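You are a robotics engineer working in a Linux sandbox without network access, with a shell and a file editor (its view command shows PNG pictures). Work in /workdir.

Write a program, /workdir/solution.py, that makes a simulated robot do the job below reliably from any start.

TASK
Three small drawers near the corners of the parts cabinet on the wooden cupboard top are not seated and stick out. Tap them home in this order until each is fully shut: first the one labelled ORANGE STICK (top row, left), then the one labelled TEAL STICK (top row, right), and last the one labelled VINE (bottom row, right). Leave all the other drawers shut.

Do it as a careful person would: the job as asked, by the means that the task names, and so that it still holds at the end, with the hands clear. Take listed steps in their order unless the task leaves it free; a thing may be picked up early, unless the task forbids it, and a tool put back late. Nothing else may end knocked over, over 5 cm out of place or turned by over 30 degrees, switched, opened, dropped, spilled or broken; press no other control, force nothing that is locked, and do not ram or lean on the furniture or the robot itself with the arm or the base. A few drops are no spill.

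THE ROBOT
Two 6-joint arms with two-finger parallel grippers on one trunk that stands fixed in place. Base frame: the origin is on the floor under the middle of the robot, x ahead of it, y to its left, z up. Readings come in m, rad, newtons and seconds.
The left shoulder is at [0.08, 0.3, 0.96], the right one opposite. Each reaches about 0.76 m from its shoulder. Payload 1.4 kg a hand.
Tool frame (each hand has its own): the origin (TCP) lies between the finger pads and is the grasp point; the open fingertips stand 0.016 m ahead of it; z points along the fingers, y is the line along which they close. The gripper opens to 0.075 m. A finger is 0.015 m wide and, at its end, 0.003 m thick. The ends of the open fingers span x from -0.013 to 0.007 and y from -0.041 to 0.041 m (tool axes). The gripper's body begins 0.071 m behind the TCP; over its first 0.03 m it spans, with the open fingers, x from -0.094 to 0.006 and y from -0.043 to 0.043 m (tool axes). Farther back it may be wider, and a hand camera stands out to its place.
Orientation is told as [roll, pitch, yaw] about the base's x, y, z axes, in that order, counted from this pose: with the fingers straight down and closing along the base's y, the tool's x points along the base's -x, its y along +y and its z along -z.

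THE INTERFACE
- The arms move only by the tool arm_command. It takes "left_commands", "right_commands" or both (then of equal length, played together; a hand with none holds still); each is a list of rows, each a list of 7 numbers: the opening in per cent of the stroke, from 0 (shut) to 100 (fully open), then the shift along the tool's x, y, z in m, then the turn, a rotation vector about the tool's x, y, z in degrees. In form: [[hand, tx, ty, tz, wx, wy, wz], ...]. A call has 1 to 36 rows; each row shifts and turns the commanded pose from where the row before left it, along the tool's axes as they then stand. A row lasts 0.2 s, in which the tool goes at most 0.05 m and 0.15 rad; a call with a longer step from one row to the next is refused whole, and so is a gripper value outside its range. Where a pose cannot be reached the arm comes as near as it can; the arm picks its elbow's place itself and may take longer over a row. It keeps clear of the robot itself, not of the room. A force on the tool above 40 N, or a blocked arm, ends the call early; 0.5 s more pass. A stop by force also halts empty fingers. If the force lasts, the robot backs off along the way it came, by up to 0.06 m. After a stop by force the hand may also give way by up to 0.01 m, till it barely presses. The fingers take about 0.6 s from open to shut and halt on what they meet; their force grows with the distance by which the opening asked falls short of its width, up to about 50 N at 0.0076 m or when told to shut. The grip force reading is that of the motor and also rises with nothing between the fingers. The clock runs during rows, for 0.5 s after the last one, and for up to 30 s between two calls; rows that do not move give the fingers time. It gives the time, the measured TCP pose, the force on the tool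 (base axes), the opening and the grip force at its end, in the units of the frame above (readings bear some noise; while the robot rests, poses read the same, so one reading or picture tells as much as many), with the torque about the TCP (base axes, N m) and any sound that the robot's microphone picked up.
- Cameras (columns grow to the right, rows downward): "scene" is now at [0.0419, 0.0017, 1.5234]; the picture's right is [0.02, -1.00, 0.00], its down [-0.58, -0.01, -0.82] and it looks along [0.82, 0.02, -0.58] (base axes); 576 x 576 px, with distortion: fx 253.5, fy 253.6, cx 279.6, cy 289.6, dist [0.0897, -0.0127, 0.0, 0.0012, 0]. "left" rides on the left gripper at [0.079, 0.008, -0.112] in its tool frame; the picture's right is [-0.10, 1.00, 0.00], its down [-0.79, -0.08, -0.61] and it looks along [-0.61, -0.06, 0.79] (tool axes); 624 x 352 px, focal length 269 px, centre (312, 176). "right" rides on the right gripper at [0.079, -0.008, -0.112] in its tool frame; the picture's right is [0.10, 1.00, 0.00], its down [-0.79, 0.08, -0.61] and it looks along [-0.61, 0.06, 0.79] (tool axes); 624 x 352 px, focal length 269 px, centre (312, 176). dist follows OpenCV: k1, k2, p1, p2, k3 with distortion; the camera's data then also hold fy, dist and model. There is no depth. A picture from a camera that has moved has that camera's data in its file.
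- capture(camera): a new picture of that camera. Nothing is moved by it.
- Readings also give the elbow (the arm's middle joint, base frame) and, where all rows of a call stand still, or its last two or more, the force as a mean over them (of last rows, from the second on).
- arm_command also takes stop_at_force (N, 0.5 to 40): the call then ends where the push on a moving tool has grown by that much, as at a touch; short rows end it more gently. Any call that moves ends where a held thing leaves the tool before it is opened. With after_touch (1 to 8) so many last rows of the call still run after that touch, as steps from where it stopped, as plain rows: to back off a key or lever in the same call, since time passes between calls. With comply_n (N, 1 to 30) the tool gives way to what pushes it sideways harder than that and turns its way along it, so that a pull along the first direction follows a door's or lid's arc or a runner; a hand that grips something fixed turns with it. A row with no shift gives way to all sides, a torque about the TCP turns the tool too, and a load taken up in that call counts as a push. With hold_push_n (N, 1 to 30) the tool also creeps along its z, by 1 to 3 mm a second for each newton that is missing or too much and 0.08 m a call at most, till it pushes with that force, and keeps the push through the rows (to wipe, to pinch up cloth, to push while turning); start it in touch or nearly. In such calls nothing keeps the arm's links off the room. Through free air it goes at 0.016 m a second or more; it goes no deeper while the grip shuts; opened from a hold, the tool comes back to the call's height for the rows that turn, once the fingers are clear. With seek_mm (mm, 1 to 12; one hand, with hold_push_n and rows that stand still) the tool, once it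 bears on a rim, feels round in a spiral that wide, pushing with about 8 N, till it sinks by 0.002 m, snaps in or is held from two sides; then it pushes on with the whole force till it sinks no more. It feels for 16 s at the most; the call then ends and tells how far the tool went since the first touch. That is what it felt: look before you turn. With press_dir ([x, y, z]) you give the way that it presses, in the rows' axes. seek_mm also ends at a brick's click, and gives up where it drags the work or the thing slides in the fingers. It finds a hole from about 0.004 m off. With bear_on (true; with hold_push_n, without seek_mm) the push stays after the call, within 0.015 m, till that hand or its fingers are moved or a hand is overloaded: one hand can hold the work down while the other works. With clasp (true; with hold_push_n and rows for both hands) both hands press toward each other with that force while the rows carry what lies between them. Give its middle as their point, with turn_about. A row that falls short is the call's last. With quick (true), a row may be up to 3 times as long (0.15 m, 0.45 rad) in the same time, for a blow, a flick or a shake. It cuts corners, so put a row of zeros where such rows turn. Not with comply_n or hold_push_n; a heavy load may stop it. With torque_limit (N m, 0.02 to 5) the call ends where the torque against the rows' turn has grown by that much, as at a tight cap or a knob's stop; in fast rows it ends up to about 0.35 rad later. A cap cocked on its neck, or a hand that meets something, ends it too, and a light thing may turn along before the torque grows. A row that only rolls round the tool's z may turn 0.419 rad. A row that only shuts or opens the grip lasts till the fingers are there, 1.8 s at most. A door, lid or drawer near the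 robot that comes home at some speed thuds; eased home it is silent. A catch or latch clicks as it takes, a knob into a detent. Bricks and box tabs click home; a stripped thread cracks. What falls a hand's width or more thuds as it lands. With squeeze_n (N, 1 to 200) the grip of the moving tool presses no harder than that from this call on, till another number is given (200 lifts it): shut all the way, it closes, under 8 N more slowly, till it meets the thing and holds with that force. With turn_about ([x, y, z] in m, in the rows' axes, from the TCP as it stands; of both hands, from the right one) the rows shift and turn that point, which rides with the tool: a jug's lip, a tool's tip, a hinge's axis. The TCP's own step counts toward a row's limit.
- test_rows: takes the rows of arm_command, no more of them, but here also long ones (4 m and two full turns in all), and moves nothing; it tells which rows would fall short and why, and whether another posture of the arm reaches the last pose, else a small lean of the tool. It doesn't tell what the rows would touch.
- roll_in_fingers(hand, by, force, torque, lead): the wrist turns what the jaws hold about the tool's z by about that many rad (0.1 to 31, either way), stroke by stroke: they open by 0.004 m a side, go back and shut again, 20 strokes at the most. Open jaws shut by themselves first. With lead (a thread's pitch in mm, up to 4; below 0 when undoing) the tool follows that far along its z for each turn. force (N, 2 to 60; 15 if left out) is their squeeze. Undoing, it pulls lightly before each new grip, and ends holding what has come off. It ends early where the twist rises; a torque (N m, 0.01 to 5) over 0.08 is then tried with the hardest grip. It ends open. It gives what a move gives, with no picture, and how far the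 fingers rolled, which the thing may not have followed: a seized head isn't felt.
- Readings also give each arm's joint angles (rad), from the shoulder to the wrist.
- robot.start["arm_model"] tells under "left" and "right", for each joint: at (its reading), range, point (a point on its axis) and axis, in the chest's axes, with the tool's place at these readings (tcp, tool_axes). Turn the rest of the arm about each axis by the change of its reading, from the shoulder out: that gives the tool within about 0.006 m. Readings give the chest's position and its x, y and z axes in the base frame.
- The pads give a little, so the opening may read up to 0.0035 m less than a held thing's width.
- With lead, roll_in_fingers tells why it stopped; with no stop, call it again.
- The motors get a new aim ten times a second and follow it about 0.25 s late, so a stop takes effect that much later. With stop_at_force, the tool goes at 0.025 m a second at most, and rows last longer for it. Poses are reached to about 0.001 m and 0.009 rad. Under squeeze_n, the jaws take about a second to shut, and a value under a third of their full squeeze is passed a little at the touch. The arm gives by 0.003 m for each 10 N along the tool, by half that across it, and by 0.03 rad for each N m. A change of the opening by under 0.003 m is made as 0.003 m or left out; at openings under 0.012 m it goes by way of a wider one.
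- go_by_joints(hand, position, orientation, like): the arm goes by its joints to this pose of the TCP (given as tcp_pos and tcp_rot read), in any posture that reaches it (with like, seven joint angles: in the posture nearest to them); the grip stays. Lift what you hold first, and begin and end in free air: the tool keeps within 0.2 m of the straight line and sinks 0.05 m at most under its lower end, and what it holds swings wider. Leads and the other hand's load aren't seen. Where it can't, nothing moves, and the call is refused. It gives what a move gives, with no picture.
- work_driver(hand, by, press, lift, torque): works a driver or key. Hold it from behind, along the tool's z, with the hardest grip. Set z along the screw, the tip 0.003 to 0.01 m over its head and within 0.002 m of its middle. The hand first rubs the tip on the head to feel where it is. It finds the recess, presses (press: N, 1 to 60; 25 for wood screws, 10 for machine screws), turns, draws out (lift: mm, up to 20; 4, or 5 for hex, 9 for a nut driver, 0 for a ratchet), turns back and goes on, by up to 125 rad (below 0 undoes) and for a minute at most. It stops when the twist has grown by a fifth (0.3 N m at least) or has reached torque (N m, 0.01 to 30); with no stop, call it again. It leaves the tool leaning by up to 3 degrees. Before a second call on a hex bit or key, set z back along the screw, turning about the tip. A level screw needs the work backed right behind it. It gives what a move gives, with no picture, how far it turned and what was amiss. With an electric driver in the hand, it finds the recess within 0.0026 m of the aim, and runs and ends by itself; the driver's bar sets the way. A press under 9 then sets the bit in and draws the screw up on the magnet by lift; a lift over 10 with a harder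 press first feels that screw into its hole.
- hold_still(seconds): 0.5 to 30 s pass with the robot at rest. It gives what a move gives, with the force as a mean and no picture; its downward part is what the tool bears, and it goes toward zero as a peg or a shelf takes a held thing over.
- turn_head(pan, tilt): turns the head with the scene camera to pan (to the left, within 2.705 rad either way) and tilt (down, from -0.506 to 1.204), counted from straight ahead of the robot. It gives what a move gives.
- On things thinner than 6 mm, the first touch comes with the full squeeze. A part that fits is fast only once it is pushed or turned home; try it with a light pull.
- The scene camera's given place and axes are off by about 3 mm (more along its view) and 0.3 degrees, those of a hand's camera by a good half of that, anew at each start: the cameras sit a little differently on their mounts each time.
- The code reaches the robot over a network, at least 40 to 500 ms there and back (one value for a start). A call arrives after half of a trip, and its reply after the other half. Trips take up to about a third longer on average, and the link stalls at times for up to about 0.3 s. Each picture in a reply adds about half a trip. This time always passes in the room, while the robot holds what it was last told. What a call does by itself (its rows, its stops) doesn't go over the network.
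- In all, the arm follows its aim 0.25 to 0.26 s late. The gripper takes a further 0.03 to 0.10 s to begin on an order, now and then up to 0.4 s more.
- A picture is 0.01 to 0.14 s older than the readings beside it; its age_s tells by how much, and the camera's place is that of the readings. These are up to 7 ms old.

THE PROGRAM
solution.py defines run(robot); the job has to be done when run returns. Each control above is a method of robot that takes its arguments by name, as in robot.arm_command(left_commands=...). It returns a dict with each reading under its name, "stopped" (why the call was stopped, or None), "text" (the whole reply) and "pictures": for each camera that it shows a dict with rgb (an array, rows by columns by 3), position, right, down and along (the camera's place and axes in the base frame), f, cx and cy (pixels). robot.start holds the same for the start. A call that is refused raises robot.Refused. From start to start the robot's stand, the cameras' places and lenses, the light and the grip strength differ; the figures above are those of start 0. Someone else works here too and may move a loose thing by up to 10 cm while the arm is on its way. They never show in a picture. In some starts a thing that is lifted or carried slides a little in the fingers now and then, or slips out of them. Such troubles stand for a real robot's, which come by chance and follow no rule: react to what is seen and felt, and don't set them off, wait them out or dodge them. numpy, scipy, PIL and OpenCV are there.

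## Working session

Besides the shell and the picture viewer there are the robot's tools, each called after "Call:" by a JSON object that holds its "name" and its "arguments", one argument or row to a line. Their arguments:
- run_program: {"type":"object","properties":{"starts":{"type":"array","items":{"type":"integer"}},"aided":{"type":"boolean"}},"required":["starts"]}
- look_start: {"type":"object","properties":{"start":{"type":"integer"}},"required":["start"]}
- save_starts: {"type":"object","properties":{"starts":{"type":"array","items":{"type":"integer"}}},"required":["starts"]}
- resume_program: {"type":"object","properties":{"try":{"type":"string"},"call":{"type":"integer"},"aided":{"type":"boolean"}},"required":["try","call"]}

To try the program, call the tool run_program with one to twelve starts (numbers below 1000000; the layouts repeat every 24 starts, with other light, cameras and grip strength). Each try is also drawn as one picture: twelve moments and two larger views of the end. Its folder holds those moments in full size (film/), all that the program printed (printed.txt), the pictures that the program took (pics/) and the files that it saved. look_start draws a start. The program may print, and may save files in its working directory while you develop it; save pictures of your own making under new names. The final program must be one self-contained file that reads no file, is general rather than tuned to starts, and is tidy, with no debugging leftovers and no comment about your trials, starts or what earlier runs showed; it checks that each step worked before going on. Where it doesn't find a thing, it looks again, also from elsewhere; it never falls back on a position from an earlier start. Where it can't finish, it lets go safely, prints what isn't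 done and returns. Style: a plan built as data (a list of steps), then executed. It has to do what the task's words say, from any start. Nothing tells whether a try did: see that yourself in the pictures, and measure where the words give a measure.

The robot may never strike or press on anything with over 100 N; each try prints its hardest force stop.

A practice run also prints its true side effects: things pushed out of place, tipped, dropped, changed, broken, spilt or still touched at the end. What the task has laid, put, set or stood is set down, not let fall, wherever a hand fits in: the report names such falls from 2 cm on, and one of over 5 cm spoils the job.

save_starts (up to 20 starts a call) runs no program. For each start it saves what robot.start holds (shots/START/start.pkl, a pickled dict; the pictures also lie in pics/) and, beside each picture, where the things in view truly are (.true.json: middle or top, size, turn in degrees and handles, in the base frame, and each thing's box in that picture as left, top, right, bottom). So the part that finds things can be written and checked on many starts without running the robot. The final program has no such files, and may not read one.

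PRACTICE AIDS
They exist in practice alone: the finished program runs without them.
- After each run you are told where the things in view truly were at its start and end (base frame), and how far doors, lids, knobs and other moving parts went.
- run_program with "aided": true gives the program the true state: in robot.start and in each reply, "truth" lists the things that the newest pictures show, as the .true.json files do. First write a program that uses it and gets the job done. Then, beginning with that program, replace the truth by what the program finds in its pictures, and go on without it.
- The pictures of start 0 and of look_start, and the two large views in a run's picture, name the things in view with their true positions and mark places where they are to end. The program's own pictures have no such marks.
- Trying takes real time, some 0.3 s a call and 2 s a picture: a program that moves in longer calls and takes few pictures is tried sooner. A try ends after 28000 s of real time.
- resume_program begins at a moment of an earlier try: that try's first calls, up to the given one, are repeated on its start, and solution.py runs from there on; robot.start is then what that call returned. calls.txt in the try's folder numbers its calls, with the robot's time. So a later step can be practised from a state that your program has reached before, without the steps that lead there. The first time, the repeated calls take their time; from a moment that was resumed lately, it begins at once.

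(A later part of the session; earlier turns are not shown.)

View /workdir/pics/h.png

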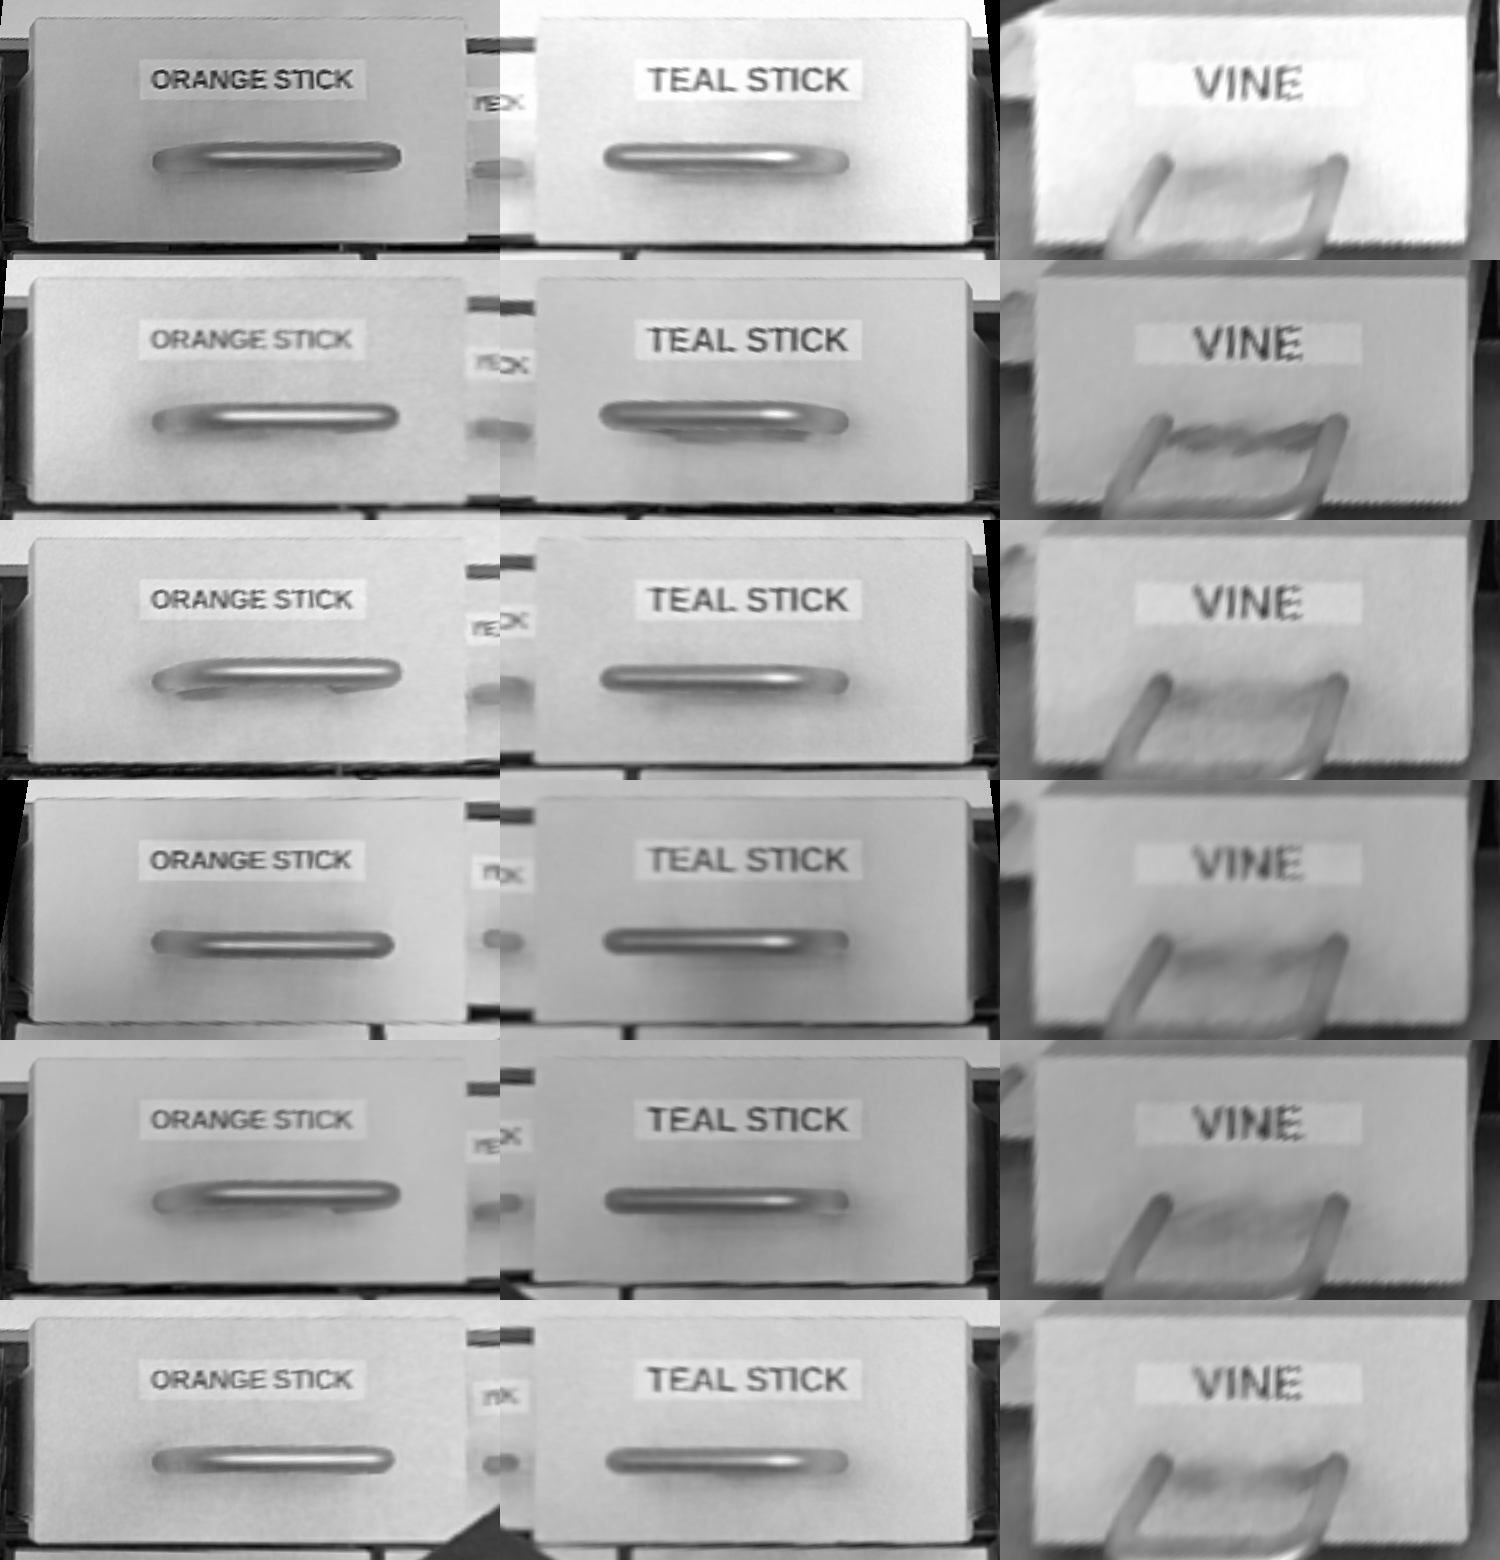

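```bash
cd /workdir && ls . dev runs && cat dev/vis.py && cat solution.py
```

```text
.:
dev
pics
runs
shots
solution.py
start0

dev:
kin.py
labels.pkl
t1.py
t2.py
t3.py
t4.py
vis.py

runs:
002_start0
003_start1
004_start1
005_start15
005_start18
005_start2
005_start3
005_start4
005_start7
from dataclasses import dataclass
import cv2
import numpy as np
from scipy.ndimage import map_coordinates
from scipy.optimize import least_squares
from scipy.spatial.transform import Rotation

ROWS, COLUMNS = 4, 6
PITCH = np.array([0.1807, 0.099])
FRONT = PITCH - 0.007
CELLS = [(row, column) for row in range(ROWS) for column in range(COLUMNS)]


class View:
    def __init__(self, picture):
        self.grey = cv2.cvtColor(np.ascontiguousarray(picture["rgb"]), cv2.COLOR_RGB2GRAY).astype(np.float32)
        self.position = np.array(picture["position"], float)
        self.axes = np.array([picture[name] for name in ("right", "down", "along")], float)
        self.focal = np.array([picture["f"], picture.get("fy", picture["f"])])
        self.centre = np.array([picture["cx"], picture["cy"]])
        self.dist = np.array(picture.get("dist", np.zeros(5)), float)

    def sample(self, points):
        local = (points - self.position) @ self.axes.T
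        depth = np.maximum(local[..., 2], 1e-3)
        x, y = local[..., 0] / depth, local[..., 1] / depth
        k1, k2, p1, p2, k3 = self.dist
        r2 = x * x + y * y
        radial = 1 + r2 * (k1 + r2 * (k2 + r2 * k3))
        u = self.centre[0] + self.focal[0] * (x * radial + 2 * p1 * x * y + p2 * (r2 + 2 * x * x))
        v = self.centre[1] + self.focal[1] * (y * radial + 2 * p2 * x * y + p1 * (r2 + 2 * y * y))
        grey = map_coordinates(self.grey, [v - 0.5, u - 0.5], order=1, cval=np.nan)
        return np.where(r2 < 4, grey, np.nan)


@dataclass
class Cabinet:
    middle: np.ndarray
    axes: np.ndarray  # columns: right, down, inward

    @staticmethod
    def facing(middle, yaw):
        upright = np.array([[0.0, 0, 1], [-1, 0, 0], [0, -1, 0]])
        return Cabinet(np.array(middle, float), Rotation.from_euler("z", yaw).as_matrix() @ upright)

    def point(self, right, down, out=0.0):
        return self.middle + np.stack(np.broadcast_arrays(right, down, -np.asarray(out)), axis=-1) @ self.axes.T

    def local(self, points):
        return (points - self.middle) @ self.axes


def cell_middle(cell):
    return (np.array([cell[1], cell[0]]) - [(COLUMNS - 1) / 2, (ROWS - 1) / 2]) * PITCH


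def match_grid(view, walls, slack, grain):
    half = np.round(PITCH * [COLUMNS, ROWS] / 2 / grain).astype(int)
    lines = []
    for axis, count in enumerate((COLUMNS, ROWS)):
        along = np.arange(-half[axis], half[axis] + 1) * grain
        gaps = (np.arange(1, count) - count / 2) * PITCH[axis]
        lines.append(np.exp(-0.5 * ((along[:, None] - gaps) / 0.004) ** 2).sum(axis=1))
    pattern = np.maximum(lines[0][None, :], lines[1][:, None]).astype(np.float32)
    span = half + round(slack / grain)
    right, down = np.meshgrid(*(np.arange(-n, n + 1) * grain for n in span))
    brush = np.ones((2 * round(0.012 / grain) + 1,) * 2, np.uint8)
    best_score, best = 0.0, None
    for wall in walls:
        flat = np.nan_to_num(view.sample(wall.point(right, down))).astype(np.float32)
        filled = cv2.morphologyEx(flat, cv2.MORPH_CLOSE, brush)
        grooves = (filled - flat) / (filled + 30)
        _, score, _, (i, j) = cv2.minMaxLoc(cv2.matchTemplate(grooves, pattern, cv2.TM_CCOEFF_NORMED))
        if score > best_score:
            at = (j + half[1], i + half[0])
            best_score, best = score, Cabinet(wall.point(right[at], down[at]), wall.axes)
    return best, best_score


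def search_cabinet(view):
    walls = [Cabinet.facing([ahead, 0, 1.1], yaw) for yaw in np.radians([-8, -4, 0, 4, 8]) for ahead in np.arange(0.5, 0.85, 0.012)]
    return match_grid(view, walls, 0.35, 0.004)


def search_near(view, guess):
    walls = [Cabinet(guess.point(0, 0, out), guess.axes) for out in np.arange(-0.036, 0.037, 0.004)]
    return match_grid(view, walls, 0.04, 0.002)


def front_edges(view, cabinet, cells, reach):
    across = np.arange(-reach - 0.004, reach + 0.0041, 0.0005)
    found = []
    for cell in cells:
        for axis, sign in ((0, -1), (0, 1), (1, -1), (1, 1)):
            for station in (-0.32, -0.16, 0.0, 0.16, 0.32):
                spot = cell_middle(cell)
                spot[axis] += sign * FRONT[axis] / 2
                spot[1 - axis] += station * FRONT[1 - axis]
                offsets = np.meshgrid(sign * across, np.linspace(-0.006, 0.006, 7))
                profile = view.sample(cabinet.point(spot[0] + offsets[axis], spot[1] + offsets[1 - axis])).mean(axis=0)
                light, darkest = profile[:4].mean(), int(np.argmin(profile))
                if not profile[darkest] < 0.55 * light or light < 0.5*np.percentile(view.grey,80):
                    continue
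                level = (light + profile[darkest]) / 2
                k = int(np.argmax(profile < level))
                if k < 4: continue
                shift = np.interp(level, profile[[k, k - 1]], across[[k, k - 1]])
                if abs(shift) > reach: continue
                nominal = spot[axis]
                spot[axis] += sign * shift
                found.append((*cell, axis, sign, nominal, *(cabinet.point(*spot) - view.position)))
    return np.array(found).reshape(-1, 8)


def fit_cabinet(view, guess, cells, free=None, reaches=(0.010, 0.005), debug=False):
    cabinet = guess
    for reach in reaches:
        edges = front_edges(view, cabinet, cells, reach)
        if len(edges) < 40:
            return None
        axis, sign, nominal, rays = edges[:, 2].astype(int), edges[:, 3], edges[:, 4], edges[:, 5:]
        own = (edges[:, 0] == free[0]) & (edges[:, 1] == free[1]) if free else np.zeros(len(edges), bool)
        def moved(p):
            return Cabinet(cabinet.middle + p[:3], Rotation.from_rotvec(p[3:6]).as_matrix() @ cabinet.axes)
        def misfit(p):
            c = moved(p)
            eye, way = c.local(view.position), rays @ c.axes
            hit = eye + way * ((-p[8] * own - eye[2]) / way[:, 2])[:, None]
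            return np.r_[hit[np.arange(len(hit)), axis] - nominal - sign * p[6:8][axis], 0.02 * p[3:6], 0.01 * p[8]]
        fit = least_squares(misfit, np.zeros(9), loss="cauchy", f_scale=0.0007, x_scale=0.01)
        cabinet = moved(fit.x)
    if debug: return cabinet, fit.x, edges, fit.fun[:len(edges)]
    return cabinet


def sticks_out(view, cabinet, cell):
    right, down = cell_middle(cell)
    across = right + np.linspace(-0.3, 0.3, 25) * FRONT[0]
    outs = np.arange(0, 0.16, 0.001)
    rim = np.percentile(view.sample(cabinet.point(across[None, :], down - FRONT[1] / 2, outs[:, None])), 30, axis=1)
    light = np.nanpercentile(view.sample(cabinet.point(np.linspace(-0.5, 0.5, 60)[None,:], down+np.linspace(-.04,.04,9)[:,None])), 70)
    return outs[np.argmax(rim > 0.55 * light)]
import numpy as np, pickle
from scipy.spatial.transform import Rotation as Ro
R0=np.diag([-1.,1,-1])
def ori(tilt,roll=0,yaw=0):
    return Ro.from_euler('z',yaw,degrees=True).as_matrix()@Ro.from_euler('y',-(90-tilt),degrees=True).as_matrix()@R0@Ro.from_euler('z',roll,degrees=True).as_matrix()
class A:
    def __init__(s,robot):
        s.r=robot; s.st=robot.start; s.n=0; s.cmd={h:s.pose(h) for h in ('left','right')}
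    def pose(s,h): return np.array(s.st[h+'_tcp_pos']),Ro.from_euler('xyz',s.st[h+'_tcp_rot']).as_matrix()@R0
    def move(s,h,pts,step=.03,g=0,still=0,**kw):
        p,R=s.cmd[h]; rows=[]; p0=p
        for q,Q in pts:
            q=np.array(q); w=Ro.from_matrix(R.T@Q).as_rotvec()
            n=int(max(1,np.ceil(np.linalg.norm(q-p)/step),np.ceil(np.linalg.norm(w)/.12)))
            d=(q-p)/n
            for i in range(n):
                rows.append([g,*(R.T@d),*np.degrees(w/n)]); R=R@Ro.from_rotvec(w/n).as_matrix()
            p=q
        rows+=[[g,0,0,0,0,0,0]]*still
        s.st=s.r.arm_command(**{h+'_commands':[[float(x) for x in r] for r in rows]},**kw)
        m,M=s.pose(h)
        if s.st['stopped']:
            u=(p-p0)/np.linalg.norm(p-p0); p=p0+u*((m-p0)@u)
        s.cmd[h]=(p,R)
        print(h,'t',s.st['time'],m,'err',np.round((m-p)*1000,1),np.round(Ro.from_matrix(M@R.T).as_rotvec(),3),s.st[h+'_force'],s.st[h+'_wrist_torque'],(s.st['stopped'] or '')[:30],[l for l in s.st['text'].split('\n') if not l.startswith(('left','right','chest','head','time','stopped in'))])
    def cap(s,c,name=None):
        r=s.r.capture(camera=c); s.n+=1
        pickle.dump((r['pictures'][c],r['truth'],name,s.st[c+'_tcp_pos'] if c!='scene' else None),open(f'cap{s.n:02d}_{c}.pkl','wb'))
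        print('   cap',s.n,c,[t['now'] for t in r['truth'] if t['name']==name])

def run(robot):
    a=A(robot)
    T={t['name']:t for t in robot.start['truth']}
    home=dict(a.cmd)
    for name,h,tilt,dz in [('orange stick drawer','left',12,-.099),('teal stick drawer','right',12,-.099),('vine drawer','right',22,.099)]:
        print(name)
        sg=1 if h=='left' else -1
        R=ori(tilt,90*sg); ax=R[:,2]
        hx,y,z=T[name]['handles'][0]; z+=.012; X=.6665
        look=np.array([X,y+.055*sg,z+dz])-.21*ax/ax[0]
        p,R1=a.cmd[h]
        a.move(h,([(p+[0,0,.12],R1)] if dz<0 else [])+[(look,R)],still=2); a.cap(h,name)
        tcp=lambda out: np.array([X-out,y,z+.021])-.016*ax
        out=.06
        for goal in (.02,.007,.002,-.02):
            a.move(h,[(tcp(out+.06),R)],step=.02)
            if goal>0: a.move(h,[(tcp(goal),R)],step=.03,stop_at_force=30)
            else:
                a.move(h,[(tcp(.012),R)],step=.03,stop_at_force=30)
                a.move(h,[(tcp(goal),R)],step=.0015,stop_at_force=14)
                a.move(h,[(tcp(goal),R)],step=.0015,stop_at_force=22)
            p,_=a.cmd[h]
            a.move(h,[(p+[-.02,0,.008],R)],step=.005)
            a.move(h,[(p+[-.06,0,.015],R),(look,R)],step=.02,still=2); a.cap(h,name)
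            out=max(goal,0)+.005
        if name[0]!='t':
            p,R1=home[h]; a.move(h,[(p+[0,0,.12],R1),(p,R1)])
    a.cap('scene')
```

View /workdir/start0/pics/000_scene.png

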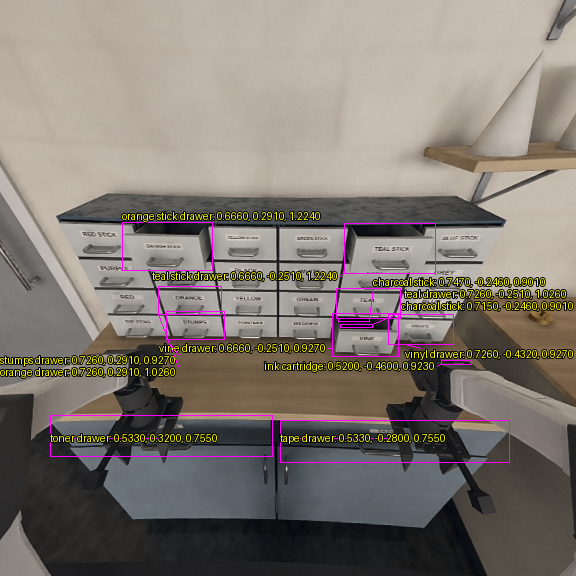

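```bash
cd /workdir && for f in dev/t3.py dev/t4.py dev/kin.py; do echo "== $f"; cat $f; done; ls runs/005_start7 runs/005_start7/pics; cat runs/005_start7/printed.txt | head -40
```

```text
== dev/t3.py
import sys,pickle,glob; sys.path.insert(0,'dev')
from vis import *
np.set_printoptions(precision=4,suppress=True,linewidth=200)
cell={'orange stick drawer':(0,1),'teal stick drawer':(0,4),'vine drawer':(3,4)}
for st in (2,3,4,7,15,18):
    s=pickle.load(open(f'shots/{st}/start.pkl','rb')); v=View(s['pictures']['scene'])
    c0=fit_cabinet(v,search_cabinet(v)[0],CELLS)
    print('start',st)
    for f in sorted(glob.glob(f'runs/005_start{st}/cap*t.pkl')):
        p,tr,name,tcp=pickle.load(open(f,'rb')); v=View(p); k=cell[name]
        now=[t['now'] for t in tr if t['name']==name][0]
        near=[c for c in CELLS if abs(c[1]-k[1])<=2 and abs(c[0]-k[0])<=3]
        g,sc=search_near(v,c0); r=fit_cabinet(v,g,[c for c in near if c!=k],reaches=(.006,.006,.004),debug=True)
        if r is None: print(f,'none'); continue
        c=r[0]
        c2,x,e,res=fit_cabinet(v,c,near,free=k,reaches=(.006,),debug=True)
        own=(e[:,0]==k[0])&(e[:,1]==k[1])
        print(f[-15:-4],'now %5.1f est %5.1f'%(now*1000,x[8]*1000),round(sc,2),'own',[int(((e[:,2]==a)&(e[:,3]==b)&own&(abs(res)<.001)).sum()) for a,b in ((0,-1),(0,1),(1,-1),(1,1))],'n',len(e),(abs(res)<.001).sum(),'med',np.median(abs(res)).round(5),c.point(*cell_middle(k)),(c.point(*cell_middle(k))-c0.point(*cell_middle(k))),np.degrees(Rotation.from_matrix(c.axes@c0.axes.T).as_rotvec()).round(1))
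== dev/t4.py
import sys,pickle,glob; sys.path.insert(0,'dev')
from vis import *
cell={'orange stick drawer':(0,1),'teal stick drawer':(0,4),'vine drawer':(3,4)}
rows=[];data=[]
for st in (2,3,4,7,15,18):
    s=pickle.load(open(f'shots/{st}/start.pkl','rb')); v=View(s['pictures']['scene'])
    c0=fit_cabinet(v,search_cabinet(v)[0],CELLS); row=[]
    for n in (1,6,11):
        f=glob.glob(f'runs/005_start{st}/cap{n:02d}*t.pkl')[0]
        f2=glob.glob(f'runs/005_start{st}/cap{n+1:02d}*t.pkl')[0]
        p,tr,name,tcp=pickle.load(open(f,'rb')); v=View(p); k=cell[name]
        near=[c for c in CELLS if abs(c[1]-k[1])<=2 and c!=k]
        g,sc=search_near(v,c0); c=fit_cabinet(v,g,near,reaches=(.006,.006,.004))
        if c is None:
            v2=View(pickle.load(open(f2,'rb'))[0]); c=fit_cabinet(v,fit_cabinet(v2,search_near(v2,c0)[0],near,reaches=(.006,.006,.004)),near,reaches=(.006,.004))
        data.append((p,name,k,c.middle,c.axes,c0.middle,c0.axes))
        r,d=np.meshgrid(np.arange(-.1,.1,.0004),np.arange(-.052,.052,.0004)); m=cell_middle(k)
        row.append(np.nan_to_num(v.sample(c.point(m[0]+r,m[1]+d,.06))))
    rows.append(np.hstack(row))
cv2.imwrite('pics/h.png',np.vstack(rows)); pickle.dump(data,open('dev/labels.pkl','wb'))
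== dev/kin.py
import pickle,numpy as np
from scipy.spatial.transform import Rotation as Ro
from scipy.optimize import least_squares
S=pickle.load(open('/workdir/shots/0/start.pkl','rb'))
R0=np.diag([-1.,1,-1])
def fk(hand,q):
    m=S['arm_model'][hand]; R=np.eye(3); t=np.zeros(3); pts=[]
    for i in range(7):
        a=np.array(m['axis'][i]); p=np.array(m['point'][i])
        pts.append(R@p+t+[0,0,.96])
        if not a.any(): continue
        Ri=Ro.from_rotvec(a/np.linalg.norm(a)*(q[i]-m['at'][i])).as_matrix()
        t=t+R@(p-Ri@p); R=R@Ri
    return R@np.array(m['tcp'])+t+[0,0,.96], R@np.array(m['tool_axes']).T, pts
def ik(hand,p,R,q0=None):
    m=S['arm_model'][hand]; idx=[0,1,3,4,5,6]; rg=np.array(m['range'])[idx]
    q0=np.array(m['at'] if q0 is None else q0)
    def full(x):
        q=np.zeros(7); q[idx]=x; return q
    def f(x):
        pp,RR,_=fk(hand,full(x)); return np.r_[pp-p,.2*Ro.from_matrix(RR@R.T).as_rotvec()]
    r=least_squares(f,np.clip(q0[idx],rg[:,0]+1e-6,rg[:,1]-1e-6),bounds=(rg[:,0],rg[:,1]))
    return full(r.x),np.linalg.norm(r.fun)
def ori(tilt,yaw=0,roll=0):
    return Ro.from_euler('z',yaw,degrees=True).as_matrix()@Ro.from_euler('y',-(90-tilt),degrees=True).as_matrix()@R0@Ro.from_euler('z',roll,degrees=True).as_matrix()
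if __name__=='__main__':
    np.set_printoptions(precision=3,suppress=True)
    for p in [(.31,-.3,1.05),(.40,-.3,1.1),(.45,-.3,1.15),(.45,-.3,1.25),(.52,-.35,1.25),(.68,-.35,1.25),(.68,-.41,1.25),(.45,-.3,.98),(.52,-.35,.955),(.68,-.35,.955)]:
        for tilt in [0,10,25,45,90]:
            q,e=ik('right',np.array(p),ori(tilt))
            pts=fk('right',q)[2]
            print(p,tilt,q,round(e,4),'elbow',pts[3],'wrist',pts[4],pts[5])
runs/005_start7:
calls.txt
cap01_left.pkl
cap02_left.pkl
cap03_left.pkl
cap04_left.pkl
cap05_left.pkl
cap06_right.pkl
cap07_right.pkl
cap08_right.pkl
cap09_right.pkl
cap10_right.pkl
cap11_right.pkl
cap12_right.pkl
cap13_right.pkl
cap14_right.pkl
cap15_right.pkl
cap16_scene.pkl
film
film.png
pics
printed.txt
solution.py

runs/005_start7/pics:
000_left.json
000_left.png
000_right.json
000_right.png
000_scene.json
000_scene.png
003_left.json
003_left.png
009_left.json
009_left.png
016_left.json
016_left.png
023_left.json
023_left.png
033_left.json
033_left.png
037_right.json
037_right.png
043_right.json
043_right.png
050_right.json
050_right.png
057_right.json
057_right.png
066_right.json
066_right.png
068_right.json
068_right.png
074_right.json
074_right.png
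081_right.json
081_right.png
087_right.json
087_right.png
096_right.json
096_right.png
098_scene.json
098_scene.png
orange stick drawer
left t 5.2 [0.4571 0.2954 1.1764] err [ 0.6 -0.6 -1.2] [-0.006  0.005  0.009] [1.3, -1.1, 2.2] [0.0, 0.05, 0.06]  []
   cap 1 left [0.06]
left t 7.3 [0.5312 0.242  1.2575] err [0.4 1.  1.2] [-0.    -0.004 -0.003] [-4.1, 2.1, -5.8] [0.01, -0.09, -0.02]  []
left t 11.9 [0.6235 0.2394 1.2566] err [-7.3 -1.6  0.3] [-0.007  0.003  0.007] [-7.5, 1.4, -3.9] [-0.06, -0.15, 0.06]  []
left t 13.5 [0.6147 0.2413 1.2642] err [ 3.9  0.3 -0.1] [-0.009 -0.006  0.005] [5.2, -1.7, 5.5] [-0.05, -0.09, 0.05]  []
left t 16.6 [0.4599 0.2948 1.1784] err [ 3.4 -1.2  0.8] [-0.004  0.005  0.005] [2.6, -1.6, 2.3] [0.03, 0.1, 0.03]  []
   cap 2 left [0.0365]
left t 19.0 [0.5661 0.2425 1.2581] err [0.3 1.5 1.8] [-0.    -0.002 -0.003] [-8.0, 2.1, -7.2] [0.01, -0.12, -0.06]  []
left t 22.7 [0.6399 0.2412 1.2608] err [-3.9  0.2  4.5] [-0.005  0.     0.011] [-8.3, 2.5, -4.1] [-0.04, -0.07, 0.04]  []
left t 24.3 [0.6282 0.2421 1.2618] err [ 4.4  1.1 -2.5] [-0.003  0.003  0.007] [6.8, -1.6, 4.9] [-0.01, 0.0, 0.01]  []
left t 27.6 [0.4595 0.2958 1.1796] err [ 3.  -0.2  2. ] [-0.005  0.005  0.004] [1.8, -1.7, 2.2] [0.03, 0.06, 0.06]  []
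   cap 3 left [0.0205]
left t 30.0 [0.5799 0.243  1.2588] err [1.1 2.  2.5] [-0.    -0.004 -0.005] [-6.5, 1.9, -6.4] [0.0, -0.11, -0.04]  []
left t 33.3 [0.6452 0.2402 1.2601] err [-3.6 -0.8  3.8] [-0.005 -0.002  0.004] [-8.9, 1.1, -5.6] [-0.02, -0.1, 0.06]  []
left t 34.9 [0.634  0.2407 1.2627] err [ 5.2 -0.3 -1.6] [-0.003  0.     0.002] [5.3, -1.3, 5.8] [-0.04, -0.05, -0.07]  []
left t 38.3 [0.4598 0.2944 1.1785] err [ 3.3 -1.6  0.9] [-0.005  0.005  0.004] [3.4, -1.3, 2.4] [-0.03, 0.04, 0.06]  []
   cap 4 left [0.015]
left t 40.6 [0.5826 0.2419 1.2585] err [-1.2  0.9  2.2] [-0.    -0.004 -0.005] [-6.7, 1.8, -6.8] [0.01, -0.07, -0.06]  []
left t 43.4 [0.6368 0.2407 1.2602] err [-2.  -0.3  3.9] [-0.005 -0.007  0.004] [-7.2, 1.2, -6.0] [-0.01, -0.05, 0.07]  []
left t 44.8 [0.6409 0.2398 1.2596] err [ 0.  -1.2  3.3] [-0.007 -0.007  0.002] [3.2, -1.1, 2.1] [-0.02, -0.02, 0.02] stopped in row 4 (left hand):  []
left t 49.4 [0.6608 0.2398 1.2606] err [-10.   -1.2   4.3] [0.002 0.015 0.009] [-11.4, -0.5, -3.7] [-0.02, -0.17, -0.03]  []
left t 50.9 [0.6553 0.2402 1.2565] err [ 4.5 -0.8 -7.8] [0.002 0.017 0.007] [0.0, 0.2, -1.3] [-0.02, -0.04, 0.06]  []
left t 54.5 [0.4577 0.2947 1.1758] err [ 1.2 -1.3 -1.8] [-0.002  0.005  0.007] [2.2, -1.6, 2.4] [-0.02, 0.02, 0.07]  []
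   cap 5 left [-0.0]
left t 59.5 [0.3029 0.3011 0.891 ] err [1.1 0.4 2.8] [ 0.008 -0.007 -0.004] [0.9, 0.2, 3.0] [0.05, 0.12, -0.03]  []
teal stick drawer
right t 64.6 [ 0.4553 -0.3571  1.1789] err [-1.2 -1.1  1.3] [ 0.     0.001 -0.005] [0.2, 0.8, 2.5] [0.05, 0.05, -0.05]  []
   cap 6 right [0.06]
right t 66.8 [ 0.5296 -0.3014  1.2558] err [-1.2 -0.4 -0.5] [-0.006 -0.006  0.003] [-4.8, -1.6, -6.3] [-0.03, -0.09, 0.06]  []
right t 71.3 [ 0.6224 -0.3006  1.258 ] err [-8.4  0.4  1.7] [-0.003  0.017 -0.009] [-9.7, 1.0, -4.9] [-0.05, -0.15, -0.04]  []
right t 72.9 [ 0.6144 -0.3013  1.2609] err [ 3.6 -0.3 -3.4] [-0.004  0.01  -0.009] [3.9, 0.4, 4.1] [-0.02, 0.02, -0.05]  []
right t 76.1 [ 0.4579 -0.3569  1.1756] err [ 1.4 -0.9 -2. ] [ 0.007  0.008 -0.006] [3.3, 0.3, 2.3] [0.06, 0.11, -0.1]  []
   cap 7 right [0.0306]
right t 78.4 [ 0.5649 -0.3023  1.2578] err [-0.9 -1.3  1.5] [-0.002 -0.006  0.003] [-5.6, -1.9, -5.2] [-0.01, -0.1, 0.08]  []
right t 82.1 [ 0.6356 -0.3016  1.2592] err [-8.2 -0.6  2.9] [-0.004  0.016 -0.005] [-12.8, -0.3, -8.2] [-0.07, -0.1, 0.0]  []
right t 83.7 [ 0.6281 -0.3022  1.2584] err [ 4.3 -1.2 -5.9] [-0.004  0.017 -0.005] [4.8, 1.8, 3.8] [0.0, 0.08, 0.0]  []
right t 87.1 [ 0.458  -0.3562  1.1773] err [ 1.5 -0.2 -0.3] [ 0.007  0.008 -0.005] [2.9, 1.2, 3.5] [0.0, 0.07, -0.06]  []
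   cap 8 right [0.0172]
right t 89.4 [ 0.5776 -0.3023  1.2565] err [-1.2 -1.3  0.2] [-0.002 -0.005  0.003] [-5.7, -1.3, -7.1] [-0.02, -0.11, 0.09]  []
```

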